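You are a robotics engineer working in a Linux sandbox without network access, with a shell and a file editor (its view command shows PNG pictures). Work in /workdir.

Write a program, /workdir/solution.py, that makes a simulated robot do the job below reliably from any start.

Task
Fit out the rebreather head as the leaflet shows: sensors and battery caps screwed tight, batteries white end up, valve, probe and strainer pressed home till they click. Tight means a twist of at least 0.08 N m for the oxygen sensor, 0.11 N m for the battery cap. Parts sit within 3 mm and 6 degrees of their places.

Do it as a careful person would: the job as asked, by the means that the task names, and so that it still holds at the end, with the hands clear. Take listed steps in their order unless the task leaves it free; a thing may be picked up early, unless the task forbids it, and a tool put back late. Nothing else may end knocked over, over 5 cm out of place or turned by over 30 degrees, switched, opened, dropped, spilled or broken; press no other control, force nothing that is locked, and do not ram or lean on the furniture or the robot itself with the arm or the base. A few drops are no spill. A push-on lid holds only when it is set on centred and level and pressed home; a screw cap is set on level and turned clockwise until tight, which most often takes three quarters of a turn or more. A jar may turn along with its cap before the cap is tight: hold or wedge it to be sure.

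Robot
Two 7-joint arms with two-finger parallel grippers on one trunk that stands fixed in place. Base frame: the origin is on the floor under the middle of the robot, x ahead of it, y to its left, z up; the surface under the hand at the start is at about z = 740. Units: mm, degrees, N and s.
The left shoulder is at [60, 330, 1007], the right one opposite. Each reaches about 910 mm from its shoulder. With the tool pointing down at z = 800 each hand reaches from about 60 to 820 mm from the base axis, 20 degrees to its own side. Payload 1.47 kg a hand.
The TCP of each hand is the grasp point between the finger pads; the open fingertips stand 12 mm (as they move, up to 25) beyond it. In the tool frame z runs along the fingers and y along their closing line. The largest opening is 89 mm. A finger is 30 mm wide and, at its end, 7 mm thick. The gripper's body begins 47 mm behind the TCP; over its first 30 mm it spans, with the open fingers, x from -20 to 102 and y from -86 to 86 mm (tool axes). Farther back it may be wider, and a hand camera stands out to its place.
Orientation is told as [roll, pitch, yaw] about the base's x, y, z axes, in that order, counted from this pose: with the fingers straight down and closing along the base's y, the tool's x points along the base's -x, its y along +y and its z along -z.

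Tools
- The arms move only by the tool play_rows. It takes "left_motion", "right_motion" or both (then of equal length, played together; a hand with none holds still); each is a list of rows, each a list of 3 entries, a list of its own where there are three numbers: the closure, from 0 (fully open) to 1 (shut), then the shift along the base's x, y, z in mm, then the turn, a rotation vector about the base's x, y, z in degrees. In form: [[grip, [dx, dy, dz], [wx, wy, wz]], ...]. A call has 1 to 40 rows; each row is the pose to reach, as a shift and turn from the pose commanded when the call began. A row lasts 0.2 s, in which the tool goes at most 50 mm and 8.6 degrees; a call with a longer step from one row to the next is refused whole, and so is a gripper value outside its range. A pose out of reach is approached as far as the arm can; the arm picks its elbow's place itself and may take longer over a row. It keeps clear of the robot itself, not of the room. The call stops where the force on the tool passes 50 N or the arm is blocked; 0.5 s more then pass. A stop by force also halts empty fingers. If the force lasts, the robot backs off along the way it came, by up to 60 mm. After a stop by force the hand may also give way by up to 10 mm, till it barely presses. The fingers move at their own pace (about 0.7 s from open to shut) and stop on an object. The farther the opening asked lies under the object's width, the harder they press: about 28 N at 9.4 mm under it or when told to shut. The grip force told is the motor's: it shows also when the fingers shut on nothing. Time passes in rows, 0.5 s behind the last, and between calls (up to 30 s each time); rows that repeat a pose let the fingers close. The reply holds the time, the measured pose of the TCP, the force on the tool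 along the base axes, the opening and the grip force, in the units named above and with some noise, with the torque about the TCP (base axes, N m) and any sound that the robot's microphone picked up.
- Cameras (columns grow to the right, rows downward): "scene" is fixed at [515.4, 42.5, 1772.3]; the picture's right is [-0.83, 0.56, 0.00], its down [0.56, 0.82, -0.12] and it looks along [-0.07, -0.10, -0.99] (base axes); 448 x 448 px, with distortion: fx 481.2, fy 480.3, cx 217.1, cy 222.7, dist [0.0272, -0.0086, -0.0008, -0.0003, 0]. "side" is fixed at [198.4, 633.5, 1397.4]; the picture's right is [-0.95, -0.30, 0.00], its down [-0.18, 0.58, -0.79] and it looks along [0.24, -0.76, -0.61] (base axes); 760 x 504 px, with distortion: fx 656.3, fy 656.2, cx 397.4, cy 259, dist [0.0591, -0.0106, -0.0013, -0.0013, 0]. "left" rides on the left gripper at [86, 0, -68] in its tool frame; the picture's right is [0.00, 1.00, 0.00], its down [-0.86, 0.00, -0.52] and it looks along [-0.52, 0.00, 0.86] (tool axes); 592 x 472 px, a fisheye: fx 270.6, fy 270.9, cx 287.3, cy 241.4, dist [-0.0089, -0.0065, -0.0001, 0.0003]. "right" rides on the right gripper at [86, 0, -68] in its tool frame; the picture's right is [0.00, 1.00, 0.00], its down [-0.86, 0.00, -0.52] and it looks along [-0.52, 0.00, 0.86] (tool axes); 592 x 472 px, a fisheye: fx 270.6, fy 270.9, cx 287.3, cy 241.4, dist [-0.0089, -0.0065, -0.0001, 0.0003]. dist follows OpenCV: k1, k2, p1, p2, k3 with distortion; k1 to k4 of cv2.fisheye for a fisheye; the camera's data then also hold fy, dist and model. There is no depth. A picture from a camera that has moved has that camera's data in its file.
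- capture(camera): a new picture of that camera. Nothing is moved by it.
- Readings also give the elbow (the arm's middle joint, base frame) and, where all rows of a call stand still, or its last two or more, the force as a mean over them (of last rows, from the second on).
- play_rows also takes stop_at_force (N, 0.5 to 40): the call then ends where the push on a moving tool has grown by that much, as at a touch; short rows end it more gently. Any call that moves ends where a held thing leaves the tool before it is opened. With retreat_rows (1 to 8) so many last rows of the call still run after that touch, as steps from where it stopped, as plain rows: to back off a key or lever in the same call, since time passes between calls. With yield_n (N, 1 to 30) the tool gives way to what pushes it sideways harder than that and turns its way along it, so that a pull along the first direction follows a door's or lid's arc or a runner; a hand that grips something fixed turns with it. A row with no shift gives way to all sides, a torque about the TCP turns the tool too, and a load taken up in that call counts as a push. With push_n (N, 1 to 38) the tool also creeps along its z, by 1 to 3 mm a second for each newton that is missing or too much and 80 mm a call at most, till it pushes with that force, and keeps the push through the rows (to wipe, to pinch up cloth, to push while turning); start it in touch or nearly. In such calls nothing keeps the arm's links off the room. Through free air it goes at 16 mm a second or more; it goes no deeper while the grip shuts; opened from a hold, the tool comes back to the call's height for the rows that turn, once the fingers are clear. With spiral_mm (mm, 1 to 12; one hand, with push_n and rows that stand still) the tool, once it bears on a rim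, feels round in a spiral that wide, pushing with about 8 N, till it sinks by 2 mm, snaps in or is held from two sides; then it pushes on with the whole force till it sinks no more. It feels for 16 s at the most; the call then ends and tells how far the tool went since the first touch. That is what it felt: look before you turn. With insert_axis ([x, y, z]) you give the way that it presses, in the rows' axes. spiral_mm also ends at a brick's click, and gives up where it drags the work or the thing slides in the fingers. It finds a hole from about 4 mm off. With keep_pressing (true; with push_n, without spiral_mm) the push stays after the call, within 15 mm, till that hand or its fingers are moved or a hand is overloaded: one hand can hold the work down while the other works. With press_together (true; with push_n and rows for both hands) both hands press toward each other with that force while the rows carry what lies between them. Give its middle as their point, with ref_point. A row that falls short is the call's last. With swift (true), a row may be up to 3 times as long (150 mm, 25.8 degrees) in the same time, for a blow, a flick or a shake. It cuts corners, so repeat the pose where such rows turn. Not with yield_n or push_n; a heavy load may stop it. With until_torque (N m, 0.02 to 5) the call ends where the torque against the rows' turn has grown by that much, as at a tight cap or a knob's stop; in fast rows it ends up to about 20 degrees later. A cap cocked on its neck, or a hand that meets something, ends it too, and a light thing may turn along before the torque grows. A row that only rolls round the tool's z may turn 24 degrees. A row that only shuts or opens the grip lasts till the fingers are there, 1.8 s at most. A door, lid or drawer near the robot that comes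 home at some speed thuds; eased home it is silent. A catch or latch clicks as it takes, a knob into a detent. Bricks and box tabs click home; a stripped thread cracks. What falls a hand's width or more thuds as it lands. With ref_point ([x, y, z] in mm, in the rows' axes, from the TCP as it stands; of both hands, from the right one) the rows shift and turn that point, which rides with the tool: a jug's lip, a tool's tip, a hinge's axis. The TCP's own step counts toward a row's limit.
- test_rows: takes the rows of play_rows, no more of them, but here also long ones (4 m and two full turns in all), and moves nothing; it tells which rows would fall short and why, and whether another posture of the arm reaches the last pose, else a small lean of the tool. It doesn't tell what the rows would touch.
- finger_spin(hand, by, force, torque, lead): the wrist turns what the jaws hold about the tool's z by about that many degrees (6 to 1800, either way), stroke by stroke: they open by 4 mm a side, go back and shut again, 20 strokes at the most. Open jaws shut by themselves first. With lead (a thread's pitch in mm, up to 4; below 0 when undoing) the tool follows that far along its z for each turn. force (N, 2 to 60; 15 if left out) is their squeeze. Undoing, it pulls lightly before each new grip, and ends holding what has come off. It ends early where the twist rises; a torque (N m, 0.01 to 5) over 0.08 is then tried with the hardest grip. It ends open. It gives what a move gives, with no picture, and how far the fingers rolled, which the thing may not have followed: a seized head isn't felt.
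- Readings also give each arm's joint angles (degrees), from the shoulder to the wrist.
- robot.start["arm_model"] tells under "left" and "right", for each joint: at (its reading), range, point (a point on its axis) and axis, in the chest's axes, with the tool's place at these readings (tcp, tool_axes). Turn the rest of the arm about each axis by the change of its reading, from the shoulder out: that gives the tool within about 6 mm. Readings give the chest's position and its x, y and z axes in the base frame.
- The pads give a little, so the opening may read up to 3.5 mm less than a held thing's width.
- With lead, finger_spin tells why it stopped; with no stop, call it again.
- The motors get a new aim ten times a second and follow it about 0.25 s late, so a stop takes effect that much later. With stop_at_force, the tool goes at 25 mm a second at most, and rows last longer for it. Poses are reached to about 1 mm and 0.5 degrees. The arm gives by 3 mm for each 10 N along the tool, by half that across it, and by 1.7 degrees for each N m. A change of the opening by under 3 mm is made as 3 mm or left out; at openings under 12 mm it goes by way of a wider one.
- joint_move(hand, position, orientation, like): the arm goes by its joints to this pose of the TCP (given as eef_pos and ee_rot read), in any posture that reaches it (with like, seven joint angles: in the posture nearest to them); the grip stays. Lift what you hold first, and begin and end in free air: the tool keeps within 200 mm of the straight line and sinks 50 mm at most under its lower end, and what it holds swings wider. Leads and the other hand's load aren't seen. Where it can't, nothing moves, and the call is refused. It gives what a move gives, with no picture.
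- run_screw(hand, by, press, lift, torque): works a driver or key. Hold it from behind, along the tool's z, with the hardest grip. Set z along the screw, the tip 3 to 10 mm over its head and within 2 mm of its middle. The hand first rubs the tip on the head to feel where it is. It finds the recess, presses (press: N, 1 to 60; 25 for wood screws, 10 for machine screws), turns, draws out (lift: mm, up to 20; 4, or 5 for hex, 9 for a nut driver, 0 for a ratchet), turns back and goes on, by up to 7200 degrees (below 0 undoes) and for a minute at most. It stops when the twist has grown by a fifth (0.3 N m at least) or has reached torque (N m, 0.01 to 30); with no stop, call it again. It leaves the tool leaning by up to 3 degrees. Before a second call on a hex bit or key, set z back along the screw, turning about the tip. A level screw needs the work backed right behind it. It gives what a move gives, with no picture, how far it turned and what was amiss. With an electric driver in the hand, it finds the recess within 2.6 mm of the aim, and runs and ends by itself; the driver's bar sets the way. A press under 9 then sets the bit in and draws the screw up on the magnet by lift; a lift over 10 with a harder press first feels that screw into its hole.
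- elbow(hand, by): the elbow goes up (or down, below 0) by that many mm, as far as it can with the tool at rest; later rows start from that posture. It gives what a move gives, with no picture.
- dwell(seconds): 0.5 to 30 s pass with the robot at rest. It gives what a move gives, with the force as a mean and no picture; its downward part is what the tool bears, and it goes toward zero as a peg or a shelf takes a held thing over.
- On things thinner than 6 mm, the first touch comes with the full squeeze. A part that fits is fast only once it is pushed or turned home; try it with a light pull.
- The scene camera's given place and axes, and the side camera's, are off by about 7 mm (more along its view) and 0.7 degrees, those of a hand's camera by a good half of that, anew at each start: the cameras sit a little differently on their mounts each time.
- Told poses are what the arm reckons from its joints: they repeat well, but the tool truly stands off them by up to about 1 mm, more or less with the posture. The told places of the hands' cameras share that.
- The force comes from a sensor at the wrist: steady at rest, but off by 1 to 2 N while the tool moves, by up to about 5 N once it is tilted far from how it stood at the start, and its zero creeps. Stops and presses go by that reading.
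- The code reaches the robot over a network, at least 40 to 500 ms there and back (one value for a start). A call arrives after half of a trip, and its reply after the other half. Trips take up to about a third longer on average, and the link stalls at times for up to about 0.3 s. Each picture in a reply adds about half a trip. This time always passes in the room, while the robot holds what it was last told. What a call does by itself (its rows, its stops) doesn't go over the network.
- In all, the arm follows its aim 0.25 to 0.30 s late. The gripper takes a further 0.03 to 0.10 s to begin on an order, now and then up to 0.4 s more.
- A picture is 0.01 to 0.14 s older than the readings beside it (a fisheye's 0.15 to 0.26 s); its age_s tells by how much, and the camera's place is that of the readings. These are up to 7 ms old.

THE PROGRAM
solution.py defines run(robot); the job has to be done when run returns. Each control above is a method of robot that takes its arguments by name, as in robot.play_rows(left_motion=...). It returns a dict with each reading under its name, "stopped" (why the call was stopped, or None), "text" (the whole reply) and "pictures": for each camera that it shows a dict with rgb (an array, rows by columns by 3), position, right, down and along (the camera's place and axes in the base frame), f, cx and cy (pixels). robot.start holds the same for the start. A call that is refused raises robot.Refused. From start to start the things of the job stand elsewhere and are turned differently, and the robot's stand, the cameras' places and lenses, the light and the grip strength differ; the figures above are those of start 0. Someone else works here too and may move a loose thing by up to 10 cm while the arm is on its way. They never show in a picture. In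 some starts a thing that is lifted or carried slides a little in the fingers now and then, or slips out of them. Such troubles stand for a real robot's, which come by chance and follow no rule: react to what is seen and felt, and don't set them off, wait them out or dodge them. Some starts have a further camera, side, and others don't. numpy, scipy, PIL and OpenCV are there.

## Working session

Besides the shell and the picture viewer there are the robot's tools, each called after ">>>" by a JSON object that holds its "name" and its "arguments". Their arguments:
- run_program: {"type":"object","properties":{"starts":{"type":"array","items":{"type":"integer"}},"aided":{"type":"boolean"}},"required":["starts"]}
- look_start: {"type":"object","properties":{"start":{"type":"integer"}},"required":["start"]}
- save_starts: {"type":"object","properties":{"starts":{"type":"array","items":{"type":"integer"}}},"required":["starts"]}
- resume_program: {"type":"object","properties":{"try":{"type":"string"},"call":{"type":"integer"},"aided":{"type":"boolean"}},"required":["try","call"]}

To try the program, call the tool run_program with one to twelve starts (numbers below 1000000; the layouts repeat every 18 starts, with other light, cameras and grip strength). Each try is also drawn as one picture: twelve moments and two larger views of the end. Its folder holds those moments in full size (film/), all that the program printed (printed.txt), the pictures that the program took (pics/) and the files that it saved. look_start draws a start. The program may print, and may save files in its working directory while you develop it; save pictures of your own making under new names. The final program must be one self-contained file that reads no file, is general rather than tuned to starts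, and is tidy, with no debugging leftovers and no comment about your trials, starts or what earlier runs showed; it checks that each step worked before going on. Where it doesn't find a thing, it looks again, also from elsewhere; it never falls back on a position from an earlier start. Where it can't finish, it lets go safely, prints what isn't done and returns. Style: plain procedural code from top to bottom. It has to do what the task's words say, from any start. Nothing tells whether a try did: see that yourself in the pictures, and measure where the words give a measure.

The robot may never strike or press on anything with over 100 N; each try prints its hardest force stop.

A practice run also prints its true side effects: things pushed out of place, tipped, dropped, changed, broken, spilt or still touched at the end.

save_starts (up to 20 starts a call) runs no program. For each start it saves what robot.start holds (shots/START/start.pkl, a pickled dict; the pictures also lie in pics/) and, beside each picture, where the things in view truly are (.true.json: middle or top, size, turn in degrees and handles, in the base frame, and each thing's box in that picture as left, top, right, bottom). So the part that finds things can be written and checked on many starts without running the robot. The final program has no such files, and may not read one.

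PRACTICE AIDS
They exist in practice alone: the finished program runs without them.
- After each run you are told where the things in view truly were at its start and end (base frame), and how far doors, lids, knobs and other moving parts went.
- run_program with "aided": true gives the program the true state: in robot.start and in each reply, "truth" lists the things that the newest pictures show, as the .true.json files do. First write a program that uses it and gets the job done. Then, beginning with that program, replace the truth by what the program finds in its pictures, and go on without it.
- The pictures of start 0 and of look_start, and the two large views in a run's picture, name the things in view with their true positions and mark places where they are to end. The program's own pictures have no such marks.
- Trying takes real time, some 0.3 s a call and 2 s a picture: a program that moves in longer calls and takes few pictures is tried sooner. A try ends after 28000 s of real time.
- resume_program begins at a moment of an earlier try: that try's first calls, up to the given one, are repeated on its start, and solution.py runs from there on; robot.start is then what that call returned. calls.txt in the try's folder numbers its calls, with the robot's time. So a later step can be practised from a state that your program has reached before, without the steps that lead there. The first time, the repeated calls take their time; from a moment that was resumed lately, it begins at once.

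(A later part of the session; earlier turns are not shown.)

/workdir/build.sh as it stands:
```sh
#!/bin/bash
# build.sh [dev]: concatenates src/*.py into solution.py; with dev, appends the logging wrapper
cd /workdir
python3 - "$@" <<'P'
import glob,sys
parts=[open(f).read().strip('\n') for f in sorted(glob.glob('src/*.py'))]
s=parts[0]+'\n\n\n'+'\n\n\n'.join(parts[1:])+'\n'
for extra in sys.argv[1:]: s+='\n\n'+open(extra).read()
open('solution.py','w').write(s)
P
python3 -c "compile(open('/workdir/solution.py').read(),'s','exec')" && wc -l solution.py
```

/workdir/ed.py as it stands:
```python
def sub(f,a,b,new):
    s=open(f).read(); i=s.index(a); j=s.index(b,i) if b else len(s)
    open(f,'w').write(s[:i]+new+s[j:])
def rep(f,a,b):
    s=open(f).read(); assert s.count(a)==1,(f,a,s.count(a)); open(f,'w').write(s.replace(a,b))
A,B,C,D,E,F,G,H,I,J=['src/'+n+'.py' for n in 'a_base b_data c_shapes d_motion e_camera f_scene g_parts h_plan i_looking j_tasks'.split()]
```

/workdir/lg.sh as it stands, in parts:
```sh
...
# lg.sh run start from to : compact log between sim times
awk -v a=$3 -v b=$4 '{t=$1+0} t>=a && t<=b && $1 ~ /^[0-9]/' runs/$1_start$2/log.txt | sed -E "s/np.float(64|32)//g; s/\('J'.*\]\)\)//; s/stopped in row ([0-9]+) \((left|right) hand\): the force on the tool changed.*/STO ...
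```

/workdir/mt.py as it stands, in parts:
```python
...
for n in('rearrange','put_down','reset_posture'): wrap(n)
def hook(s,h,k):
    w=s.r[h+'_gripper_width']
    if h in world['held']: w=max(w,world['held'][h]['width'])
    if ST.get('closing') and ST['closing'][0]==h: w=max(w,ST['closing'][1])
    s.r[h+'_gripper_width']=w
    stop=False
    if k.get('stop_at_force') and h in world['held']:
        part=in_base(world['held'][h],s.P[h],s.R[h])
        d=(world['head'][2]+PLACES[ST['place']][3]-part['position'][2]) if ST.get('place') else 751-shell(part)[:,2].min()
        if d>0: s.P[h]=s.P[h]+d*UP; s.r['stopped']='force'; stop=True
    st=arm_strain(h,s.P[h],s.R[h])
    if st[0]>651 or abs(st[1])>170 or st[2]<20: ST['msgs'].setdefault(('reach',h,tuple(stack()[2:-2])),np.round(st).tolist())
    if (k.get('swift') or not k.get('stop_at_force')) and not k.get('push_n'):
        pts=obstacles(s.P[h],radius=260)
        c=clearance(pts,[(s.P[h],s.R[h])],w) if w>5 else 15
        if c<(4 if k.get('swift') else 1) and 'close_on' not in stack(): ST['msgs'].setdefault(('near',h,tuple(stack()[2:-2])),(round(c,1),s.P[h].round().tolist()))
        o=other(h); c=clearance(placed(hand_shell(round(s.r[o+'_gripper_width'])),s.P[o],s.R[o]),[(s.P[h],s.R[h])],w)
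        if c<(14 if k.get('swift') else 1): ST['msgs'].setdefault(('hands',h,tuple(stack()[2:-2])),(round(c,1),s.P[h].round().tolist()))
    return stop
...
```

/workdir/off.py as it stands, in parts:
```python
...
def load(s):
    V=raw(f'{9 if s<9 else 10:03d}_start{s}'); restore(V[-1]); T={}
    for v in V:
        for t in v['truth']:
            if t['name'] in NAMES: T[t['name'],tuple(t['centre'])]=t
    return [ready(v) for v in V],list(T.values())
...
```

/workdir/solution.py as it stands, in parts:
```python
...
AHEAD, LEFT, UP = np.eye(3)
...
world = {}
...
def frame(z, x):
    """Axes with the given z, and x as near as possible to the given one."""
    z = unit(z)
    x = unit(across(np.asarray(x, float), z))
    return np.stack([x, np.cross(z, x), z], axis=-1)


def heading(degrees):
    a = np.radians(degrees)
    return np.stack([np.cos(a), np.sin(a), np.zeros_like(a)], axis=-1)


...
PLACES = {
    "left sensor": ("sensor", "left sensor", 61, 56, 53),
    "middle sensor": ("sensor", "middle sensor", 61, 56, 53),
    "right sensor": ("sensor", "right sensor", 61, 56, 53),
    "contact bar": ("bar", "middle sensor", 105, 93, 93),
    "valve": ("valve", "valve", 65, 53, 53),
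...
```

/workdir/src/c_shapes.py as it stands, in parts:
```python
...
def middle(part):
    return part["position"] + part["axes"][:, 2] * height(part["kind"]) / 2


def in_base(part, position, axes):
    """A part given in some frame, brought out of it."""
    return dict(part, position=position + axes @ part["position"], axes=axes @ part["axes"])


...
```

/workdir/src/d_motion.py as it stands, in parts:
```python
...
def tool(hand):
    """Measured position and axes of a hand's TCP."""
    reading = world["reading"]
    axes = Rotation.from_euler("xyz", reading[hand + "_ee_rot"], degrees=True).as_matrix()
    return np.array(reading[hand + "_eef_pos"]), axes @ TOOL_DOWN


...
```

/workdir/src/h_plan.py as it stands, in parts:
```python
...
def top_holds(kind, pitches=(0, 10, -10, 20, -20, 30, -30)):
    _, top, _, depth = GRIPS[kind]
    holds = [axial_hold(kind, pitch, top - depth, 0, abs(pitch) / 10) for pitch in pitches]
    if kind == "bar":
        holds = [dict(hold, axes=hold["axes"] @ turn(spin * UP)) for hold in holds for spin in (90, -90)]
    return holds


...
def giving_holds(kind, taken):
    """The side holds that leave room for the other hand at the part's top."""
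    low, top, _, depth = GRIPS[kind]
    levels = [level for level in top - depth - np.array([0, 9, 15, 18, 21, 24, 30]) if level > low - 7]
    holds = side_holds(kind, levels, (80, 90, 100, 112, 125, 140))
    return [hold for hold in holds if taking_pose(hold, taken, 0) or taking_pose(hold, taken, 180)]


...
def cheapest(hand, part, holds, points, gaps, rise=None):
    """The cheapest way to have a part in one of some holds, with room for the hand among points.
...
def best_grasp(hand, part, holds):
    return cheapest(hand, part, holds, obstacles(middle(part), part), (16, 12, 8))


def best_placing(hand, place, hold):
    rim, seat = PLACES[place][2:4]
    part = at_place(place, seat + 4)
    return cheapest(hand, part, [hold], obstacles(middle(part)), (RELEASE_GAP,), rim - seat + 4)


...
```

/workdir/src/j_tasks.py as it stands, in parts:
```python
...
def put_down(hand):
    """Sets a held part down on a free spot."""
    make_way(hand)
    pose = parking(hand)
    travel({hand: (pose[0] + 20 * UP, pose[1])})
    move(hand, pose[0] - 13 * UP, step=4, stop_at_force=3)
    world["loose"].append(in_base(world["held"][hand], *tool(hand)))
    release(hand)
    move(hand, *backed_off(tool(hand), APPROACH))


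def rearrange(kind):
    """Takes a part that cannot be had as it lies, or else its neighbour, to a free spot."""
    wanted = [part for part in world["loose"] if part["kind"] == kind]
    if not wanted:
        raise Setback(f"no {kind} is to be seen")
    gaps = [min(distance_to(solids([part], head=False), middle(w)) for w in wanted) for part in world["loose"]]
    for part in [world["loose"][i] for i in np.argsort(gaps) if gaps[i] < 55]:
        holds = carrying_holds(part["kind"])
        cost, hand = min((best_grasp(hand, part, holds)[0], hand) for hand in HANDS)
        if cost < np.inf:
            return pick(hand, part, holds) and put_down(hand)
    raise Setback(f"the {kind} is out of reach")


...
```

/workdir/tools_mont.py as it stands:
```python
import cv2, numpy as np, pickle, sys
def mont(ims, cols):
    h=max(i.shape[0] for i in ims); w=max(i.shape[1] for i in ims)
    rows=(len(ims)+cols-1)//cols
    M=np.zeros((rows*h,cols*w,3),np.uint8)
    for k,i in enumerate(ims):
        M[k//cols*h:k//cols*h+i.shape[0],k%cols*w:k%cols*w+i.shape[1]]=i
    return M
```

```bash
cd /workdir && wc -l solution.py && sed -n '/^def parking/,$p' src/h_plan.py && cat > u22.py <<'E'
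exec(open('/workdir/off.py').read())
W=pickle.load(open('rworlds.pkl','rb'))
world.clear(); world.update(W[122])
for pl in list(PLACES)[:4]: world['fitted'][pl]=PLACES[pl][4]
world['loose']=[p for p in world['loose'] if p['kind'] not in('sensor','bar')]
v=[p for p in world['loose'] if p['kind']=='valve'][0]
holds=[dict(h,cost=best_placing('right','valve',h)[0]) for h in top_holds('valve')]
holds=sorted([h for h in holds if h['cost']<np.inf],key=lambda h:h['cost'])
for t in holds: print('taken pitch',np.degrees(np.arctan2(t['axes'][0,2],-t['axes'][2,2])).round(),round(t['cost'],1),len(giving_holds('valve',t)))
for xy in ((545,-123),(545,-60),(545,0)):
    out=[]
    for deg in (0,45,-45,90,-90,180):
        ax=frame(heading(deg),UP); v.update(position=np.array([*xy,763.3])-ax[:,2]*26.5,axes=ax)
        out.append([round(float(best_grasp('left',v,giving_holds('valve',t))[0]),1) for t in holds[:2]])
    print(xy,out)
E
python3 u22.py
```

```text
2001 solution.py
def parking(hand):
    """A pose from which a hand sets its load down on a free spot of the board that both hands reach."""
    hold = world["held"][hand]
    kind, by_top = hold["kind"], hold["axes"][2, 2] < -0.8
    spots = standing(grid(marks(-110, 50, 20), marks(-250, 250, 20), [BOARD_HEIGHT]), world["board"])
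    things = obstacles(world["board"][:3], radius=400)
    things = things[things[:, 2] > TABLE_Z + BOARD_HEIGHT + 2][::5, :2]
    room = np.array([length(things - spot[:2]).min() for spot in spots])
    farthest = np.max([length((spots - shoulder)[:, :2]) for shoulder in world["shoulder"].values()], axis=0)
    costs = np.maximum(60 - room, 0) / 5 + np.maximum(farthest - 580, 0) / 15 + farthest / 300
    position, axes = outward_pose(hand, spots[np.argmin(costs)])
    reach = max(shell(hold)[:, 2].max(), fingertip(hold["width"]))
    options = [(99, (position + (reach + 5) * UP, axes))]
    for i in np.argsort(costs)[:10]:
        points = obstacles(spots[i])
        for degrees in (0,) if by_top else (0, 45, -45, 90, -90, 180):
            axes = turn(world["head"][3] * UP) if by_top else frame(heading(degrees), UP)
            part = dict(kind=kind, position=spots[i] - axes[:, 2] * height(kind) / 2, axes=axes)
            part["position"][2] += spots[i, 2] + 5 - shell(part)[:, 2].min()
            if distance_to(solids([part], head=False), points[points[:, 2] > spots[i, 2] + 2]).min() > 4:
                cost, _, pose, _ = cheapest(hand, part, [dict(hold, cost=0)], points, (RELEASE_GAP,), 30)
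                options.append((cost + costs[i] + abs(degrees) / 180, pose))
    return min(options, key=lambda option: option[0])[1]
taken pitch 10.0 1.1 78
taken pitch 20.0 2.6 46
taken pitch -10.0 2.6 78
taken pitch -20.0 2.7 46
taken pitch 30.0 4.2 22
taken pitch -30.0 4.2 22
(545, -123) [[inf, inf], [inf, inf], [inf, inf], [inf, inf], [inf, inf], [inf, inf]]
(545, -60) [[inf, inf], [inf, inf], [inf, inf], [inf, inf], [inf, inf], [inf, inf]]
(545, 0) [[2.2, 2.5], [6.5, 6.5], [3.5, 3.8], [8.4, 8.7], [8.9, 9.2], [6.5, 8.2]]
```

```bash
cd /workdir && sed -e "s/^def hook(s,h,k):/_pd=put_down\ndef put_down(h):\n    _pd(h); p=world['loose'][-1]; print(p['kind'],middle(p).round(),p['axes'][:,2].round(2).tolist()); pickle.dump({k:v for k,v in world.items() if k!='robot'},open('dbg_%s.pkl'%p['kind'],'wb'))\ndef hook(s,h,k):/" mt.py > mt2.py && python3 mt2.py "[122]"; cat > u23.py <<'E'
exec(open('/workdir/off.py').read())
world.update(pickle.load(open('dbg_valve.pkl','rb')))
for p in world['loose']: print('  ',p['kind'],middle(p),p['axes'][:,2].round(2).tolist())
v=world['loose'][-1]
t=top_holds('valve')[1]; G=giving_holds('valve',t)
print('free',cheapest('left',v,G,np.zeros((1,3)),(16,))[0],'real',best_grasp('left',v,G)[0])
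E
python3 u23.py
```

```text
122 sim 1129 cpu 61: rearrange ['sensor']; put_down ['left']; tube [545.  20. 791.] [-0.0, -0.0, 1.0]
rearrange ['sensor']; put_down ['left']; sensor [585. -40. 766.] [-0.0, 1.0, 0.0]
rearrange ['valve']; put_down ['right']; valve [625. -20. 763.] [0.71, 0.71, 0.0]
rearrange ['valve']; put_down ['left']; valve [565. -60. 763.] [0.0, 1.0, -0.0]
rearrange ['valve']; put_down ['left']; valve [565. -60. 763.] [0.0, 1.0, 0.0]
rearrange ['valve']; put_down ['left']; valve [565. -60. 763.] [0.0, 1.0, -0.0]
rearrange ['valve']; put_down ['left']; valve [565. -60. 763.] [0.0, 1.0, 0.0]
SETBACK valve no valve can be taken; rearrange ['probe']; put_down ['right']; probe [625.  -0. 758.] [0.71, -0.71, -0.0]
rearrange ['battery']; put_down ['left']; battery [ 545. -120.  760.] [0.71, -0.71, 0.0]

     ('near', 'left', ('rearrange', 'put_down', 'release', 'set_opening', 'stay')) (np.float64(0.8), [542.0, -123.0, 772.0])
   sleeve [759.8 121.4 769. ] [0.0, 0.0, 1.0]
   strainer [ 577.3 -197.5  759.5] [0.0, 0.0, 1.0]
   battery [ 764.6 -361.7  783.5] [0.0, 0.0, 1.0]
   battery [537.2 -84.7 759.8] [-0.42, 0.91, 0.0]
   cap [ 659.5 -282.6  765. ] [0.0, 0.0, 1.0]
   cap [ 652.9 -384.5  765. ] [0.0, 0.0, 1.0]
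   probe [ 557.7 -144.1  758.2] [0.7, -0.71, 0.0]
   tube [545.  20. 791.] [-0.0, -0.0, 1.0]
   valve [565.  -60.  763.1] [0.0, 1.0, 0.0]
free 1.929233858966882 real inf
```

```bash
cd /workdir && cat > e6.py <<'E'
from ed import *
rep(J,'''    world["loose"].append(in_base(world["held"][hand], *tool(hand)))
''','''    world["loose"].append(dict(in_base(world["held"][hand], *tool(hand)), parked=True))
''')
rep(J,'''    for part in [world["loose"][i] for i in np.argsort(gaps) if gaps[i] < 55]:
''','''    gaps = np.add(gaps, [60 * ("parked" in part) for part in world["loose"]])
    for part in [world["loose"][i] for i in np.argsort(gaps) if gaps[i] < 70]:
''')
E
python3 e6.py && python3 mt2.py "[122,115]" && ./build.sh devwrap.py
```

```text
122 sim 1127 cpu 48: rearrange ['sensor']; put_down ['left']; tube [545.  20. 791.] [-0.0, -0.0, 1.0]
rearrange ['sensor']; put_down ['left']; sensor [585. -40. 766.] [-0.0, 1.0, 0.0]
rearrange ['valve']; put_down ['right']; valve [625. -20. 763.] [0.71, 0.71, 0.0]
rearrange ['valve']; put_down ['left']; valve [565. -60. 763.] [0.0, 1.0, -0.0]
rearrange ['valve']; put_down ['left']; battery [545.  80. 760.] [-1.0, -0.0, 0.0]
rearrange ['valve']; put_down ['left']; valve [545. -60. 763.] [0.0, 1.0, -0.0]
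rearrange ['battery']; put_down ['right']; battery [545. -80. 760.] [0.71, 0.71, 0.0]

115 sim 1008 cpu 33: rearrange ['sensor']; put_down ['left']; sensor [495. -10. 765.] [0.71, 0.71, 0.0]
rearrange ['sensor']; put_down ['right']; sensor [495. -30. 766.] [0.71, 0.71, -0.0]
rearrange ['valve']; put_down ['right']; valve [495. -30. 763.] [0.71, -0.71, -0.0]

2002 solution.py
```

>>> {"name": "run_program", "arguments": {"starts": [37,39,43,45,50,53,144,19,25,27,32,35], "aided": true}}

```text
start 37: the program ran to its end; ended at 1298 s after 488 calls; force stops 0; side effects: none; picture: runs/017_start37/film.png
truly, at the start (base frame, mm): sensor contact bar middle [540.0, 215.0, 769.0], turned -90.0 degrees; battery middle [660.0, -139.0, 783.0], turned -142.0 degrees; battery middle [465.0, -304.0, 749.0], turned -1.0 degrees; centre tube middle [673.0, 375.0, 758.0], turned -178.0 degrees; water trap sleeve middle [620.0, 175.0, 769.0], turned 90.0 degrees; oxygen sensor middle [418.0, 261.0, 765.0], turned -94.0 degrees; oxygen sensor middle [424.0, 173.0, 766.0], turned 2.0 degrees; oxygen sensor middle [417.0, 52.0, 765.0], turned -78.0 degrees; battery cap middle [421.0, -124.0, 765.0], turned -145.0 degrees; battery cap middle [569.0, -209.0, 765.0], turned -73.0 degrees; solenoid valve middle [597.0, -114.0, 763.0], turned 18.0 degrees; temperature probe middle [675.0, -228.0, 758.0], turned -62.0 degrees; strainer cap middle [407.0, -268.0, 754.0], turned 126.0 degrees; rebreather head middle [580.0, 20.0, 797.0], turned -90.0 degrees; rebreather job board middle [555.0, 20.0, 754.0], turned -90.0 degrees; rebreather head leaflet middle [843.0, 23.0, 873.0], turned -87.0 degrees
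truly, at the end (base frame, mm): sensor contact bar middle [539.0, 19.0, 839.0], turned -90.0 degrees; battery middle [608.0, 74.0, 823.0], turned -132.0 degrees; battery middle [608.0, -34.0, 823.0], turned 70.0 degrees; centre tube middle [592.0, 20.0, 831.0], turned 15.0 degrees; water trap sleeve middle [592.0, 20.0, 829.0], turned 14.0 degrees; oxygen sensor middle [538.0, 76.0, 819.0], turned 120.0 degrees; oxygen sensor middle [538.0, -36.0, 819.0], turned -105.0 degrees; oxygen sensor middle [538.0, 20.0, 819.0], turned -140.0 degrees; battery cap middle [608.0, 74.0, 847.0], turned -151.0 degrees; battery cap middle [608.0, -34.0, 847.0], turned -48.0 degrees; solenoid valve middle [646.0, 42.0, 820.0], turned -151.0 degrees; temperature probe middle [646.0, -4.0, 817.0], turned -109.0 degrees; strainer cap middle [592.0, 20.0, 867.0], turned -68.0 degrees; red hose middle [702.0, -523.0, 744.0]; blue hose middle [702.0, -405.0, 744.0]
valve: the valve slipped out of the right hand
strainer: the strainer is not seen in the left hand
The head is fitted out.

start 39: the program ran to its end; ended at 1438 s after 496 calls; force stops 0; side effects: none; picture: runs/017_start39/film.png
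truly, at the start (base frame, mm): sensor contact bar middle [540.0, 115.0, 769.0], turned -90.0 degrees; battery middle [611.0, -343.0, 783.0], turned 129.0 degrees; battery middle [378.0, -329.0, 749.0], turned -90.0 degrees; centre tube middle [651.0, 189.0, 791.0], turned 81.0 degrees; water trap sleeve middle [421.0, -150.0, 769.0], turned -152.0 degrees; oxygen sensor middle [600.0, 127.0, 766.0], turned 67.0 degrees; oxygen sensor middle [644.0, 57.0, 766.0], turned -59.0 degrees; oxygen sensor middle [415.0, 171.0, 765.0], turned 74.0 degrees; battery cap middle [395.0, 18.0, 757.0], turned 92.0 degrees; battery cap middle [557.0, -295.0, 765.0], turned -69.0 degrees; solenoid valve middle [442.0, -248.0, 764.0], turned -26.0 degrees; temperature probe middle [584.0, -197.0, 758.0], turned 75.0 degrees; strainer cap middle [675.0, -260.0, 759.0], turned 153.0 degrees; rebreather head middle [580.0, -80.0, 797.0], turned -90.0 degrees; rebreather job board middle [555.0, -80.0, 754.0], turned -90.0 degrees
truly, at the end (base frame, mm): sensor contact bar middle [539.0, -80.0, 839.0], turned -90.0 degrees; battery middle [608.0, -26.0, 823.0], turned 157.0 degrees; battery middle [609.0, -134.0, 823.0], turned 85.0 degrees; centre tube middle [592.0, -80.0, 831.0], turned 89.0 degrees; water trap sleeve middle [593.0, -80.0, 829.0], turned 172.0 degrees; oxygen sensor middle [538.0, -136.0, 819.0], turned 148.0 degrees; oxygen sensor middle [538.0, -80.0, 819.0], turned 90.0 degrees; oxygen sensor middle [538.0, -24.0, 819.0], turned 131.0 degrees; battery cap middle [608.0, -134.0, 847.0], turned 37.0 degrees; battery cap middle [608.0, -26.0, 847.0], turned -45.0 degrees; solenoid valve middle [646.0, -58.0, 820.0], turned 133.0 degrees; temperature probe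 middle [646.0, -104.0, 817.0], turned 98.0 degrees; strainer cap middle [592.0, -80.0, 867.0], turned 174.0 degrees; blue hose middle [703.0, -505.0, 744.0]; red hose middle [702.0, -623.0, 744.0]
right cap: the left hand missed the cap
right cap: the left hand missed the cap
tube: the tube slipped out of the left hand
The head is fitted out.

start 43: the program ran to its end; ended at 1336 s after 406 calls; force stops 0; side effects: none; picture: runs/017_start43/film.png
truly, at the start (base frame, mm): sensor contact bar middle [640.0, 165.0, 769.0], turned -90.0 degrees; battery middle [528.0, -236.0, 783.0], turned 69.0 degrees; battery middle [721.0, -252.0, 783.0], turned -17.0 degrees; centre tube middle [706.0, 195.0, 791.0], turned 134.0 degrees; water trap sleeve middle [720.0, 125.0, 769.0], turned 90.0 degrees; oxygen sensor middle [780.0, 224.0, 766.0], turned 0.0 degrees; oxygen sensor middle [521.0, 225.0, 765.0], turned -52.0 degrees; oxygen sensor middle [486.0, -76.0, 755.0], turned -150.0 degrees; battery cap middle [716.0, -151.0, 765.0], turned -84.0 degrees; battery cap middle [672.0, -264.0, 765.0], turned 147.0 degrees; solenoid valve middle [626.0, -167.0, 763.0], turned 69.0 degrees; temperature probe middle [768.0, -285.0, 759.0], turned 79.0 degrees; strainer cap middle [599.0, -239.0, 759.0], turned 70.0 degrees
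truly, at the end (base frame, mm): sensor contact bar middle [638.0, -30.0, 839.0], turned -90.0 degrees; battery middle [708.0, 24.0, 823.0], turned 93.0 degrees; battery middle [707.0, -84.0, 823.0], turned 0.0 degrees; centre tube middle [691.0, -30.0, 831.0], turned 111.0 degrees; water trap sleeve middle [692.0, -30.0, 829.0], turned 13.0 degrees; oxygen sensor middle [637.0, -86.0, 819.0], turned 128.0 degrees; oxygen sensor middle [638.0, 26.0, 819.0], turned -107.0 degrees; oxygen sensor middle [638.0, -30.0, 819.0], turned 62.0 degrees; battery cap middle [708.0, 24.0, 847.0], turned -116.0 degrees; battery cap middle [707.0, -84.0, 847.0], turned 160.0 degrees; solenoid valve middle [746.0, -8.0, 819.0], turned -141.0 degrees; temperature probe middle [745.0, -54.0, 816.0], turned -100.0 degrees; strainer cap middle [691.0, -30.0, 867.0], turned -143.0 degrees
The head is fitted out.

start 45: the program ran to its end; ended at 1249 s after 543 calls; force stops 0; side effects: none; picture: runs/017_start45/film.png
truly, at the start (base frame, mm): sensor contact bar middle [590.0, 115.0, 769.0], turned -90.0 degrees; battery middle [704.0, -394.0, 749.0], turned 0.0 degrees; battery middle [606.0, -203.0, 783.0], turned -123.0 degrees; centre tube middle [707.0, 181.0, 791.0], turned 125.0 degrees; water trap sleeve middle [653.0, 103.0, 769.0], turned -176.0 degrees; oxygen sensor middle [492.0, 230.0, 755.0], turned 144.0 degrees; oxygen sensor middle [447.0, -20.0, 755.0], turned 168.0 degrees; oxygen sensor middle [450.0, 141.0, 760.0], turned 165.0 degrees; battery cap middle [441.0, -278.0, 756.0], turned -85.0 degrees; battery cap middle [546.0, -383.0, 756.0], turned -180.0 degrees; solenoid valve middle [428.0, -178.0, 753.0], turned -58.0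 degrees; temperature probe middle [734.0, -307.0, 758.0], turned -29.0 degrees; strainer cap middle [459.0, 25.0, 757.0], turned 69.0 degrees
truly, at the end (base frame, mm): sensor contact bar middle [589.0, -80.0, 839.0], turned -90.0 degrees; battery middle [657.0, -134.0, 823.0], turned 62.0 degrees; battery middle [659.0, -26.0, 823.0], turned -100.0 degrees; centre tube middle [707.0, 181.0, 791.0], turned 125.0 degrees; water trap sleeve middle [653.0, 103.0, 769.0], turned -177.0 degrees; oxygen sensor middle [588.0, -24.0, 819.0], turned -134.0 degrees; oxygen sensor middle [588.0, -136.0, 819.0], turned 75.0 degrees; oxygen sensor middle [588.0, -80.0, 819.0], turned 99.0 degrees; battery cap middle [441.0, -278.0, 756.0], turned -85.0 degrees; battery cap middle [546.0, -383.0, 756.0], turned -180.0 degrees; solenoid valve middle [696.0, -59.0, 820.0], turned -177.0 degrees; temperature probe middle [696.0, -105.0, 816.0], turned -109.0 degrees; strainer cap middle [459.0, 25.0, 757.0], turned 69.0 degrees
left battery: the battery slipped out of the right hand
left cap: the left hand did not get where it was sent
left cap: the left hand did not get where it was sent
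left cap: the left hand did not get where it was sent
left cap: the left hand did not get where it was sent
left cap: the left hand did not get where it was sent
left cap: the left hand did not get where it was sent
Not done: left cap, right cap, tube, sleeve, strainer

start 50: the program ran to its end; ended at 1108 s after 379 calls; force stops 0; side effects: none; picture: runs/017_start50/film.png
truly, at the start (base frame, mm): sensor contact bar middle [490.0, 65.0, 769.0], turned -90.0 degrees; battery middle [390.0, -110.0, 783.0], turned -130.0 degrees; battery middle [382.0, -257.0, 783.0], turned 168.0 degrees; centre tube middle [560.0, 93.0, 791.0], turned -179.0 degrees; water trap sleeve middle [588.0, 7.0, 769.0], turned -175.0 degrees; oxygen sensor middle [374.0, 64.0, 766.0], turned 1.0 degrees; oxygen sensor middle [375.0, -16.0, 766.0], turned 28.0 degrees; oxygen sensor middle [600.0, 187.0, 754.0], turned 87.0 degrees; battery cap middle [626.0, -389.0, 765.0], turned 153.0 degrees; battery cap middle [577.0, -436.0, 756.0], turned -168.0 degrees; solenoid valve middle [420.0, -373.0, 778.0], turned 90.0 degrees; temperature probe middle [393.0, -152.0, 759.0], turned -32.0 degrees; strainer cap middle [595.0, -303.0, 759.0], turned -180.0 degrees; rebreather head middle [530.0, -130.0, 797.0], turned -90.0 degrees; rebreather job board middle [505.0, -130.0, 754.0], turned -90.0 degrees; rebreather head leaflet middle [798.0, -73.0, 873.0], turned -89.0 degrees
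truly, at the end (base frame, mm): sensor contact bar middle [489.0, -130.0, 839.0], turned -90.0 degrees; battery middle [559.0, -76.0, 823.0], turned -117.0 degrees; battery middle [558.0, -184.0, 823.0], turned 177.0 degrees; centre tube middle [542.0, -130.0, 831.0], turned 155.0 degrees; water trap sleeve middle [542.0, -130.0, 829.0], turned 142.0 degrees; oxygen sensor middle [488.0, -186.0, 819.0], turned 131.0 degrees; oxygen sensor middle [488.0, -130.0, 819.0], turned 148.0 degrees; oxygen sensor middle [488.0, -74.0, 819.0], turned -137.0 degrees; battery cap middle [558.0, -76.0, 847.0], turned -166.0 degrees; battery cap middle [558.0, -184.0, 847.0], turned -175.0 degrees; solenoid valve middle [596.0, -108.0, 820.0], turned 112.0 degrees; temperature probe middle [596.0, -154.0, 817.0], turned 100.0 degrees; strainer cap middle [542.0, -130.0, 867.0], turned -167.0 degrees; blue hose middle [653.0, -555.0, 744.0]; red hose middle [652.0, -673.0, 744.0]
The head is fitted out.

start 53: the program ran to its end; ended at 35 s after 18 calls; force stops 0; side effects: none; picture: runs/017_start53/film.png
truly, at the start (base frame, mm): sensor contact bar middle [640.0, 115.0, 769.0], turned -90.0 degrees; battery middle [637.0, -322.0, 783.0], turned 164.0 degrees; battery middle [771.0, -205.0, 783.0], turned 56.0 degrees; centre tube middle [757.0, 187.0, 791.0], turned -107.0 degrees; water trap sleeve middle [681.0, -214.0, 769.0], turned 153.0 degrees; oxygen sensor middle [499.0, 64.0, 759.0], turned 156.0 degrees; oxygen sensor middle [750.0, 93.0, 766.0], turned -20.0 degrees; oxygen sensor middle [517.0, 118.0, 765.0], turned 73.0 degrees; battery cap middle [727.0, -303.0, 765.0], turned -48.0 degrees; battery cap middle [485.0, -148.0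, 757.0], turned 93.0 degrees; solenoid valve middle [522.0, -342.0, 763.0], turned 23.0 degrees; temperature probe middle [599.0, -298.0, 758.0], turned 15.0 degrees; strainer cap middle [547.0, -97.0, 759.0], turned -113.0 degrees; rebreather head middle [680.0, -80.0, 797.0], turned -90.0 degrees; rebreather job board middle [655.0, -80.0, 754.0], turned -90.0 degrees
truly, at the end (base frame, mm): sensor contact bar middle [640.0, 115.0, 769.0], turned -90.0 degrees; battery middle [637.0, -322.0, 783.0], turned 164.0 degrees; battery middle [771.0, -205.0, 783.0], turned 56.0 degrees; centre tube middle [757.0, 187.0, 791.0], turned -107.0 degrees; water trap sleeve middle [681.0, -214.0, 769.0], turned 153.0 degrees; oxygen sensor middle [499.0, 64.0, 759.0], turned 156.0 degrees; oxygen sensor middle [750.0, 93.0, 766.0], turned -20.0 degrees; oxygen sensor middle [517.0, 118.0, 765.0], turned 73.0 degrees; battery cap middle [727.0, -303.0, 765.0], turned -48.0 degrees; battery cap middle [485.0, -148.0, 757.0], turned 93.0 degrees; solenoid valve middle [522.0, -342.0, 763.0], turned 23.0 degrees; temperature probe middle [599.0, -298.0, 758.0], turned 15.0 degrees; strainer cap middle [547.0, -97.0, 759.0], turned -113.0 degrees
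the head is not to be seen
Not done: left sensor, middle sensor, right sensor, contact bar, valve, probe, left battery, right battery, left cap, right cap, tube, sleeve, strainer

start 144: the program ran to its end; ended at 1171 s after 431 calls; force stops 0; side effects: none; picture: runs/017_start144/film.png
truly, at the start (base frame, mm): sensor contact bar middle [490.0, 165.0, 769.0], turned -90.0 degrees; battery middle [468.0, -179.0, 783.0], turned 85.0 degrees; battery middle [368.0, -49.0, 783.0], turned 29.0 degrees; centre tube middle [539.0, 209.0, 791.0], turned -173.0 degrees; water trap sleeve middle [562.0, 106.0, 769.0], turned 156.0 degrees; oxygen sensor middle [412.0, -73.0, 766.0], turned 74.0 degrees; oxygen sensor middle [630.0, 127.0, 766.0], turned 125.0 degrees; oxygen sensor middle [374.0, 206.0, 765.0], turned 92.0 degrees; battery cap middle [543.0, -176.0, 765.0], turned -81.0 degrees; battery cap middle [383.0, -145.0, 765.0], turned -54.0 degrees; solenoid valve middle [519.0, -232.0, 764.0], turned -31.0 degrees; temperature probe middle [556.0, -224.0, 759.0], turned -19.0 degrees; strainer cap middle [615.0, -298.0, 759.0], turned 79.0 degrees; rebreather head middle [530.0, -30.0, 797.0], turned -90.0 degrees; rebreather job board middle [505.0, -30.0, 754.0], turned -90.0 degrees; rebreather head leaflet middle [776.0, -103.0, 873.0], turned -87.0 degrees
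truly, at the end (base frame, mm): sensor contact bar middle [488.0, -31.0, 839.0], turned -90.0 degrees; battery middle [558.0, -84.0, 823.0], turned 91.0 degrees; battery middle [558.0, 25.0, 823.0], turned 50.0 degrees; centre tube middle [542.0, -30.0, 831.0], turned 160.0 degrees; water trap sleeve middle [542.0, -30.0, 829.0], turned 107.0 degrees; oxygen sensor middle [488.0, -86.0, 819.0], turned 152.0 degrees; oxygen sensor middle [488.0, -30.0, 819.0], turned -131.0 degrees; oxygen sensor middle [488.0, 26.0, 819.0], turned 142.0 degrees; battery cap middle [558.0, -84.0, 847.0], turned -63.0 degrees; battery cap middle [558.0, 24.0, 847.0], turned -56.0 degrees; solenoid valve middle [596.0, -8.0, 819.0], turned -154.0 degrees; temperature probe middle [596.0, -54.0, 817.0], turned -118.0 degrees; strainer cap middle [542.0, -30.0, 867.0], turned 103.0 degrees; blue hose middle [652.0, -455.0, 744.0]; red hose middle [652.0, -573.0, 744.0]
The head is fitted out.

start 19: the program ran to its end; ended at 1149 s after 411 calls; force stops 0; side effects: none; picture: runs/017_start19/film.png
truly, at the start (base frame, mm): sensor contact bar middle [540.0, 215.0, 769.0], turned -90.0 degrees; battery middle [660.0, -139.0, 783.0], turned -142.0 degrees; battery middle [465.0, -304.0, 749.0], turned -1.0 degrees; centre tube middle [672.0, 376.0, 758.0], turned -178.0 degrees; water trap sleeve middle [620.0, 175.0, 769.0], turned 90.0 degrees; oxygen sensor middle [418.0, 261.0, 765.0], turned -94.0 degrees; oxygen sensor middle [424.0, 173.0, 766.0], turned 2.0 degrees; oxygen sensor middle [417.0, 52.0, 765.0], turned -78.0 degrees; battery cap middle [421.0, -124.0, 765.0], turned -145.0 degrees; battery cap middle [569.0, -209.0, 765.0],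 turned -73.0 degrees; solenoid valve middle [597.0, -114.0, 763.0], turned 18.0 degrees; temperature probe middle [675.0, -227.0, 758.0], turned -62.0 degrees; strainer cap middle [407.0, -268.0, 754.0], turned 126.0 degrees; rebreather head middle [580.0, 20.0, 797.0], turned -90.0 degrees; rebreather job board middle [555.0, 20.0, 754.0], turned -90.0 degrees
truly, at the end (base frame, mm): sensor contact bar middle [539.0, 19.0, 839.0], turned -90.0 degrees; battery middle [608.0, 74.0, 823.0], turned -116.0 degrees; battery middle [609.0, -34.0, 823.0], turned 72.0 degrees; centre tube middle [592.0, 20.0, 831.0], turned 15.0 degrees; water trap sleeve middle [593.0, 20.0, 829.0], turned 14.0 degrees; oxygen sensor middle [538.0, 76.0, 819.0], turned 121.0 degrees; oxygen sensor middle [538.0, -36.0, 819.0], turned -106.0 degrees; oxygen sensor middle [538.0, 20.0, 819.0], turned -141.0 degrees; battery cap middle [608.0, 74.0, 847.0], turned -154.0 degrees; battery cap middle [608.0, -34.0, 847.0], turned -53.0 degrees; solenoid valve middle [646.0, 42.0, 820.0], turned -131.0 degrees; temperature probe middle [646.0, -4.0, 817.0], turned -109.0 degrees; strainer cap middle [592.0, 20.0, 867.0], turned -149.0 degrees; red hose middle [702.0, -523.0, 744.0]; blue hose middle [702.0, -405.0, 744.0]
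The head is fitted out.

start 25: the program ran to its end; ended at 1208 s after 425 calls; force stops 0; side effects: none; picture: runs/017_start25/film.png
truly, at the start (base frame, mm): sensor contact bar middle [640.0, 165.0, 769.0], turned -90.0 degrees; battery middle [528.0, -236.0, 783.0], turned 69.0 degrees; battery middle [721.0, -252.0, 783.0], turned -17.0 degrees; centre tube middle [706.0, 195.0, 791.0], turned 134.0 degrees; water trap sleeve middle [720.0, 125.0, 769.0], turned 90.0 degrees; oxygen sensor middle [780.0, 224.0, 766.0], turned 0.0 degrees; oxygen sensor middle [521.0, 225.0, 765.0], turned -52.0 degrees; oxygen sensor middle [486.0, -75.0, 755.0], turned -150.0 degrees; battery cap middle [716.0, -151.0, 765.0], turned -84.0 degrees; battery cap middle [672.0, -264.0, 765.0], turned 147.0 degrees; solenoid valve middle [626.0, -167.0, 763.0], turned 69.0 degrees; temperature probe middle [768.0, -285.0, 759.0], turned 79.0 degrees; strainer cap middle [599.0, -239.0, 759.0], turned 70.0 degrees
truly, at the end (base frame, mm): sensor contact bar middle [638.0, -30.0, 839.0], turned -91.0 degrees; battery middle [708.0, 24.0, 823.0], turned 85.0 degrees; battery middle [708.0, -84.0, 823.0], turned 0.0 degrees; centre tube middle [691.0, -30.0, 831.0], turned 116.0 degrees; water trap sleeve middle [691.0, -31.0, 829.0], turned 19.0 degrees; oxygen sensor middle [638.0, -86.0, 819.0], turned 123.0 degrees; oxygen sensor middle [638.0, 26.0, 819.0], turned -107.0 degrees; oxygen sensor middle [638.0, -30.0, 819.0], turned 59.0 degrees; battery cap middle [708.0, 24.0, 847.0], turned -121.0 degrees; battery cap middle [708.0, -84.0, 847.0], turned 158.0 degrees; solenoid valve middle [746.0, -8.0, 819.0], turned -131.0 degrees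; temperature probe middle [746.0, -54.0, 816.0], turned -100.0 degrees; strainer cap middle [691.0, -30.0, 867.0], turned -143.0 degrees
right sensor: the left hand missed the sensor
The head is fitted out.

start 27: the program ran to its end; ended at 1195 s after 523 calls; force stops 0; side effects: none; picture: runs/017_start27/film.png
truly, at the start (base frame, mm): sensor contact bar middle [590.0, 115.0, 769.0], turned -90.0 degrees; battery middle [704.0, -394.0, 749.0], turned 0.0 degrees; battery middle [606.0, -203.0, 783.0], turned -123.0 degrees; centre tube middle [707.0, 181.0, 791.0], turned 125.0 degrees; water trap sleeve middle [653.0, 103.0, 769.0], turned -176.0 degrees; oxygen sensor middle [492.0, 230.0, 755.0], turned 144.0 degrees; oxygen sensor middle [447.0, -19.0, 755.0], turned 168.0 degrees; oxygen sensor middle [450.0, 141.0, 760.0], turned 165.0 degrees; battery cap middle [441.0, -278.0, 756.0], turned -85.0 degrees; battery cap middle [546.0, -383.0, 756.0], turned -180.0 degrees; solenoid valve middle [428.0, -178.0, 753.0], turned -58.0 degrees; temperature probe middle [734.0, -307.0, 758.0], turned -29.0 degrees; strainer cap middle [459.0, 25.0, 757.0], turned 69.0 degrees; rebreather head middle [630.0, -80.0, 797.0], turned -90.0 degrees; rebreather job board middle [605.0, -80.0, 754.0], turned -90.0 degrees
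truly, at the end (base frame, mm): sensor contact bar middle [588.0, -79.0, 839.0], turned -90.0 degrees; battery middle [657.0, -134.0, 823.0], turned 62.0 degrees; battery middle [658.0, -26.0, 823.0], turned -109.0 degrees; centre tube middle [707.0, 181.0, 791.0], turned 125.0 degrees; water trap sleeve middle [653.0, 103.0, 769.0], turned -176.0 degrees; oxygen sensor middle [588.0, -24.0, 819.0], turned -110.0 degrees; oxygen sensor middle [588.0, -136.0, 819.0], turned 74.0 degrees; oxygen sensor middle [588.0, -80.0, 819.0], turned 101.0 degrees; battery cap middle [441.0, -278.0, 756.0], turned -85.0 degrees; battery cap middle [546.0, -383.0, 756.0], turned -180.0 degrees; solenoid valve middle [696.0, -58.0, 820.0], turned -179.0 degrees; temperature probe middle [696.0, -104.0, 817.0], turned -98.0 degrees; strainer cap middle [459.0, 25.0, 757.0], turned 69.0 degrees
left cap: the left hand did not get where it was sent
left cap: the left hand did not get where it was sent
left cap: the left hand did not get where it was sent
left cap: the left hand did not get where it was sent
left cap: the left hand did not get where it was sent
left cap: the left hand did not get where it was sent
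Not done: left cap, right cap, tube, sleeve, strainer

start 32: the program ran to its end; ended at 1218 s after 387 calls; force stops 0; side effects: none; picture: runs/017_start32/film.png
truly, at the start (base frame, mm): sensor contact bar middle [490.0, 65.0, 769.0], turned -90.0 degrees; battery middle [390.0, -110.0, 783.0], turned -130.0 degrees; battery middle [382.0, -257.0, 783.0], turned 168.0 degrees; centre tube middle [560.0, 93.0, 791.0], turned -179.0 degrees; water trap sleeve middle [588.0, 7.0, 769.0], turned -175.0 degrees; oxygen sensor middle [374.0, 64.0, 766.0], turned 1.0 degrees; oxygen sensor middle [375.0, -16.0, 766.0], turned 28.0 degrees; oxygen sensor middle [600.0, 187.0, 754.0], turned 87.0 degrees; battery cap middle [626.0, -389.0, 765.0], turned 153.0 degrees; battery cap middle [577.0, -436.0, 756.0], turned -168.0 degrees; solenoid valve middle [420.0, -373.0, 778.0], turned 90.0 degrees; temperature probe middle [393.0, -152.0, 759.0], turned -32.0 degrees; strainer cap middle [595.0, -303.0, 759.0], turned -180.0 degrees; rebreather head middle [530.0, -130.0, 797.0], turned -90.0 degrees; rebreather job board middle [505.0, -130.0, 754.0], turned -90.0 degrees; blue hose middle [653.0, -555.0, 744.0]
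truly, at the end (base frame, mm): sensor contact bar middle [489.0, -129.0, 839.0], turned -90.0 degrees; battery middle [558.0, -184.0, 823.0], turned -147.0 degrees; battery middle [558.0, -76.0, 823.0], turned -169.0 degrees; centre tube middle [542.0, -130.0, 831.0], turned 166.0 degrees; water trap sleeve middle [542.0, -130.0, 829.0], turned 136.0 degrees; oxygen sensor middle [488.0, -186.0, 819.0], turned 67.0 degrees; oxygen sensor middle [488.0, -130.0, 819.0], turned 156.0 degrees; oxygen sensor middle [488.0, -74.0, 819.0], turned -138.0 degrees; battery cap middle [558.0, -76.0, 847.0], turned -167.0 degrees; battery cap middle [558.0, -184.0, 847.0], turned -175.0 degrees; solenoid valve middle [596.0, -108.0, 819.0], turned 117.0 degrees; temperature probe middle [596.0, -154.0, 816.0], turned 101.0 degrees; strainer cap middle [542.0, -130.0, 867.0], turned -162.0 degrees; blue hose middle [653.0, -555.0, 744.0]; red hose middle [652.0, -673.0, 744.0]
The head is fitted out.

start 35: the program ran to its end; ended at 873 s after 298 calls; force stops 0; side effects: none; picture: runs/017_start35/film.png
truly, at the start (base frame, mm): sensor contact bar middle [640.0, 115.0, 769.0], turned -90.0 degrees; battery middle [637.0, -322.0, 783.0], turned 164.0 degrees; battery middle [771.0, -205.0, 783.0], turned 56.0 degrees; centre tube middle [757.0, 187.0, 791.0], turned -107.0 degrees; water trap sleeve middle [681.0, -214.0, 769.0], turned 153.0 degrees; oxygen sensor middle [499.0, 64.0, 759.0], turned 156.0 degrees; oxygen sensor middle [750.0, 93.0, 766.0], turned -20.0 degrees; oxygen sensor middle [517.0, 118.0, 765.0], turned 73.0 degrees; battery cap middle [727.0, -303.0, 765.0], turned -48.0 degrees; battery cap middle [485.0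, -148.0, 757.0], turned 93.0 degrees; solenoid valve middle [522.0, -342.0, 763.0], turned 23.0 degrees; temperature probe middle [599.0, -298.0, 758.0], turned 15.0 degrees; strainer cap middle [547.0, -97.0, 759.0], turned -113.0 degrees; red hose middle [802.0, -623.0, 744.0]
truly, at the end (base frame, mm): sensor contact bar middle [639.0, -80.0, 839.0], turned -90.0 degrees; battery middle [637.0, -322.0, 783.0], turned 164.0 degrees; battery middle [771.0, -205.0, 783.0], turned 56.0 degrees; centre tube middle [757.0, 187.0, 791.0], turned -107.0 degrees; water trap sleeve middle [681.0, -214.0, 769.0], turned 153.0 degrees; oxygen sensor middle [638.0, -136.0, 819.0], turned 167.0 degrees; oxygen sensor middle [638.0, -24.0, 819.0], turned 135.0 degrees; oxygen sensor middle [638.0, -80.0, 819.0], turned 114.0 degrees; battery cap middle [727.0, -303.0, 765.0], turned -48.0 degrees; battery cap middle [485.0, -148.0, 757.0], turned 93.0 degrees; solenoid valve middle [557.0, -733.0, 753.0], turned -90.0 degrees; temperature probe middle [599.0, -298.0, 758.0], turned 15.0 degrees; strainer cap middle [547.0, -97.0, 759.0], turned -113.0 degrees
right sensor: the sensor is not where it was
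valve: the valve slipped out of the right hand
valve: no valve is to be seen
valve: no valve is to be seen
valve: no valve is to be seen
valve: no valve is to be seen
valve: no valve is to be seen
Not done: valve, probe, left battery, right battery, left cap, right cap, tube, sleeve, strainer
```

```bash
cd /workdir; grep -n "fill \['left cap" runs/017_start27/log.txt | head -2; awk '/fill \[.left cap/{f=1} f{print; n++} n>24{exit}' runs/017_start27/log.txt | sed -E "s/np.float(64|32)//g; s/ +/ /g" | cut -c1-330
```

```text
458: 744.1  > fill ['left cap']
522: 814.0  > fill ['left cap']
 744.1 > fill ['left cap']
 744.1 < plan cpu 0.7 ((5.3), ('left', array([ 441.3, -279.2, 757.1]), 'hold p[ 0. 0. 40.5] pitch 0.0 roll 0.0 e-1.00'))
 744.1 > pick ['left']
 749.2 . play_r l 16 {'swift': True} [440.9, -278.9, 900.7] [-3.6, -2.0, 4.0] F [-0.3, -0.5, 0.6] w 49.1 ('J', [49, 58, 23, 42, -20, 78, -111], array([ 639., -118., 77.])) 
 749.2 look l #72
 752.2 . play_r l 11 {'swift': True} [441.1, -279.4, 899.1] [-1.7, 3.1, 93.7] F [-0.1, -0.4, 0.7] w 49.1 ('J', [54, 59, 11, 40, -10, 78, -25], array([642., -28., 79.])) 
 752.2 look l #73
 755.7 . play_r l 14 {'swift': True} [428.0, -269.1, 818.9] [10.1, -3.6, -176.2] F [0.0, -0.3, 0.6] w 49.1 ('J', [55, 51, 2, 68, 8, 54, 56], array([599., 55., 56.])) 
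 755.7 look l #74
 755.7 < inspect cpu 0.9 cap c[ 440.8 -278.2 756.3] a[-0.99, -0.1, 0.0] e0.78 c0.94 err [-0.2 -0.2 0.3] tilt 90.0/90
 755.7 < plan cpu 0.7 ((6.3), ('right', array([ 546. , -384. , 756.8]), 'hold p[-2.8 0. 40.2] pitch 10.0 roll 0.0 e-1.00'))
 755.7 > pick ['right']
 762.5 . play_r l 23 {'swift': True} [369.3, 499.9, 997.3] [-0.1, -0.2, -151.4] F [-0.4, -0.4, 0.5] w 49.1 ('J', [18, -32, -39, 134, -20, 73, 19], array([365., -0., 75.])) 
 765.8 . play_r r 13 {'swift': True} [546.3, -383.2, 898.8] [0.0, -0.2, -89.2] F [0.5, -0.2, 0.1] w 49.1 ('J', [-36, 9, 31, 119, -6, 53, -92], array([436., 97., 58.])) 
 765.8 look r #75
 768.8 . play_r r 11 {'swift': True} [546.4, -383.9, 896.8] [0.1, 0.1, -179.3] F [0.3, 0.1, 0.2] w 49.1 ('J', [-32, 9, 26, 119, -5, 53, -3], array([435., 7., 57.])) 
 768.8 look r #76
 772.3 . play_r r 14 {'swift': True} [556.1, -400.4, 816.1] [10.0, 2.5, 90.8] F [0.6, 0.0, -0.1] w 49.1 ('J', [-21, 25, 15, 110, -12, 57, 91], array([472., -85., 60.])) 
 772.3 look r #77
 772.3 < inspect cpu 0.8 cap c[ 546.5 -383. 756.2] a[0.01, -1.0, 0.0] e0.77 c0.96 err [ 0.5 -0. 0.2] tilt 90.0/90
 772.3 < plan cpu 0.7 ((9.0), ('left', array([ 440.8, -278.2, 756.3]), None))
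 772.3 > pick ['left']
 776.9 . play_r r 13 {'swift': True} [370.0, -499.8, 996.9] [0.1, 0.1, 151.4] F [0.5, -0.1, -0.1] w 49.1 ('J', [-30, -24, 1, 135, 0, 69, -1], array([364., 0., 74.])) 
 781.7 . play_r l 20 {'swift': True} [441.0, -278.2, 898.9] [-3.2, -1.8, 6.0] F [-0.5, -0.2, 0.4] w 49.1 ('J', [61, 58, -7, 42, 6, 77, -118], array([ 640., -116., 78.])) 
 781.7 look l #78
```

```bash
cd /workdir && sed -E "s/np.float(64|32)//g; s/ +/ /g" runs/017_start53/log.txt | cut -c1-220
```

```text
 0.0 > get_bearings []
 3.9 . play_r l 16 {'swift': True} [552.4, 203.8, 995.3] [0.0, 11.7, 165.3] F [0.4, 0.1, 0.3] w 88.8 ('J', [19, -2, -4, 118, 0, 52, 0], array([440., -0., 57.])) 
 3.9 . play_r r 16 {'swift': True} [552.3, -202.9, 994.9] [-0.1, 12.1, -165.4] F [-0.3, 0.0, 0.1] w 88.8 ('J', [55, -3, -40, 118, -2, 52, 2], array([438., 0., 57.])) 
 3.9 look l #0
 3.9 look r #1
 7.4 . play_r r 12 {'swift': True} [369.6, -500.0, 997.1] [0.1, -0.1, 151.3] F [0.2, -0.4, 0.0] w 88.8 ('J', [27, -36, -45, 134, -26, 75, 24], array([365., -0., 75.])) 
 10.0 . play_r l 10 {'swift': True} [628.1, 0.0, 915.6] [0.1, 12.1, 149.8] F [0.6, 0.4, 0.4] w 88.8 ('J', [27, 30, 4, 88, -2, 50, 1], array([548., -0., 53.])) 
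 10.0 look l #2
 10.0 < find_sockets cpu 3.2 ((0.4230143), 'head [683. -87. 740. 0.] true ([680.0, -80.0, 797.0], -90.0)')
 16.6 . play_r l 13 {'swift': True} [632.6, 169.6, 995.6] [-0.1, 12.2, 164.2] F [0.0, -0.1, 0.2] w 88.8 ('J', [18, 14, -2, 98, 1, 56, 0], array([515., -0., 59.])) 
 16.6 . play_r r 13 {'swift': True} [632.3, -169.0, 994.0] [0.1, 11.8, -164.4] F [-0.4, 0.0, -0.1] w 88.8 ('J', [51, 18, -41, 98, 14, 57, -9], array([516., -0., 60.])) 
 16.6 look l #3
 16.6 look r #4
 20.2 . play_r r 13 {'swift': True} [369.8, -499.7, 997.1] [-0.1, 0.2, 151.3] F [-0.1, 0.2, 0.0] w 88.8 ('J', [28, -37, -46, 134, -27, 75, 24], array([364., 0., 74.])) 
 22.9 . play_r l 10 {'swift': True} [661.2, -49.9, 909.0] [-0.2, 18.2, 147.5] F [0.1, 0.2, 0.1] w 88.8 ('J', [31, 38, 2, 79, -2, 45, 1], array([573., -0., 47.])) 
 22.9 look l #5
 22.9 < find_sockets cpu 3.2 ((0.34798178), 'head [654.5 -59. 740. -64. ] true ([680.0, -80.0, 797.0], -90.0)')
 29.4 . play_r l 13 {'swift': True} [469.9, 305.4, 995.3] [0.0, 11.8, 176.5] F [0.3, 0.2, 0.3] w 88.8 ('J', [14, -22, -10, 137, -5, 53, 4], array([357., -0., 59.])) 
 29.4 . play_r r 13 {'swift': True} [469.9, -304.4, 995.2] [-0.1, 11.9, -176.5] F [-0.1, -0.1, 0.1] w 88.8 ('J', [48, -28, -40, 136, -23, 56, 18], array([357., 0., 58.])) 
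 29.4 look l #6
 29.4 look r #7
 32.3 . play_r r 9 {'swift': True} [370.4, -499.9, 996.6] [-0.1, 0.1, 151.2] F [0.0, 0.0, -0.3] w 88.8 ('J', [28, -37, -46, 134, -26, 75, 24], array([365., 0., 74.])) 
 34.7 . play_r l 9 {'swift': True} [327.9, 216.7, 916.0] [0.2, 12.1, 156.8] F [0.1, -0.3, 0.2] w 88.8 ('J', [26, -45, -3, 166, -3, 47, 2], array([213., -1., 54.])) 
 34.7 look l #8
 34.7 < find_sockets cpu 3.0 ((0.24348958), 'head [ 384.5 190.5 740. -125. ] true ')
 34.7 ! get_bearings the head is not to be seen
 34.7 END {} rss 118
```

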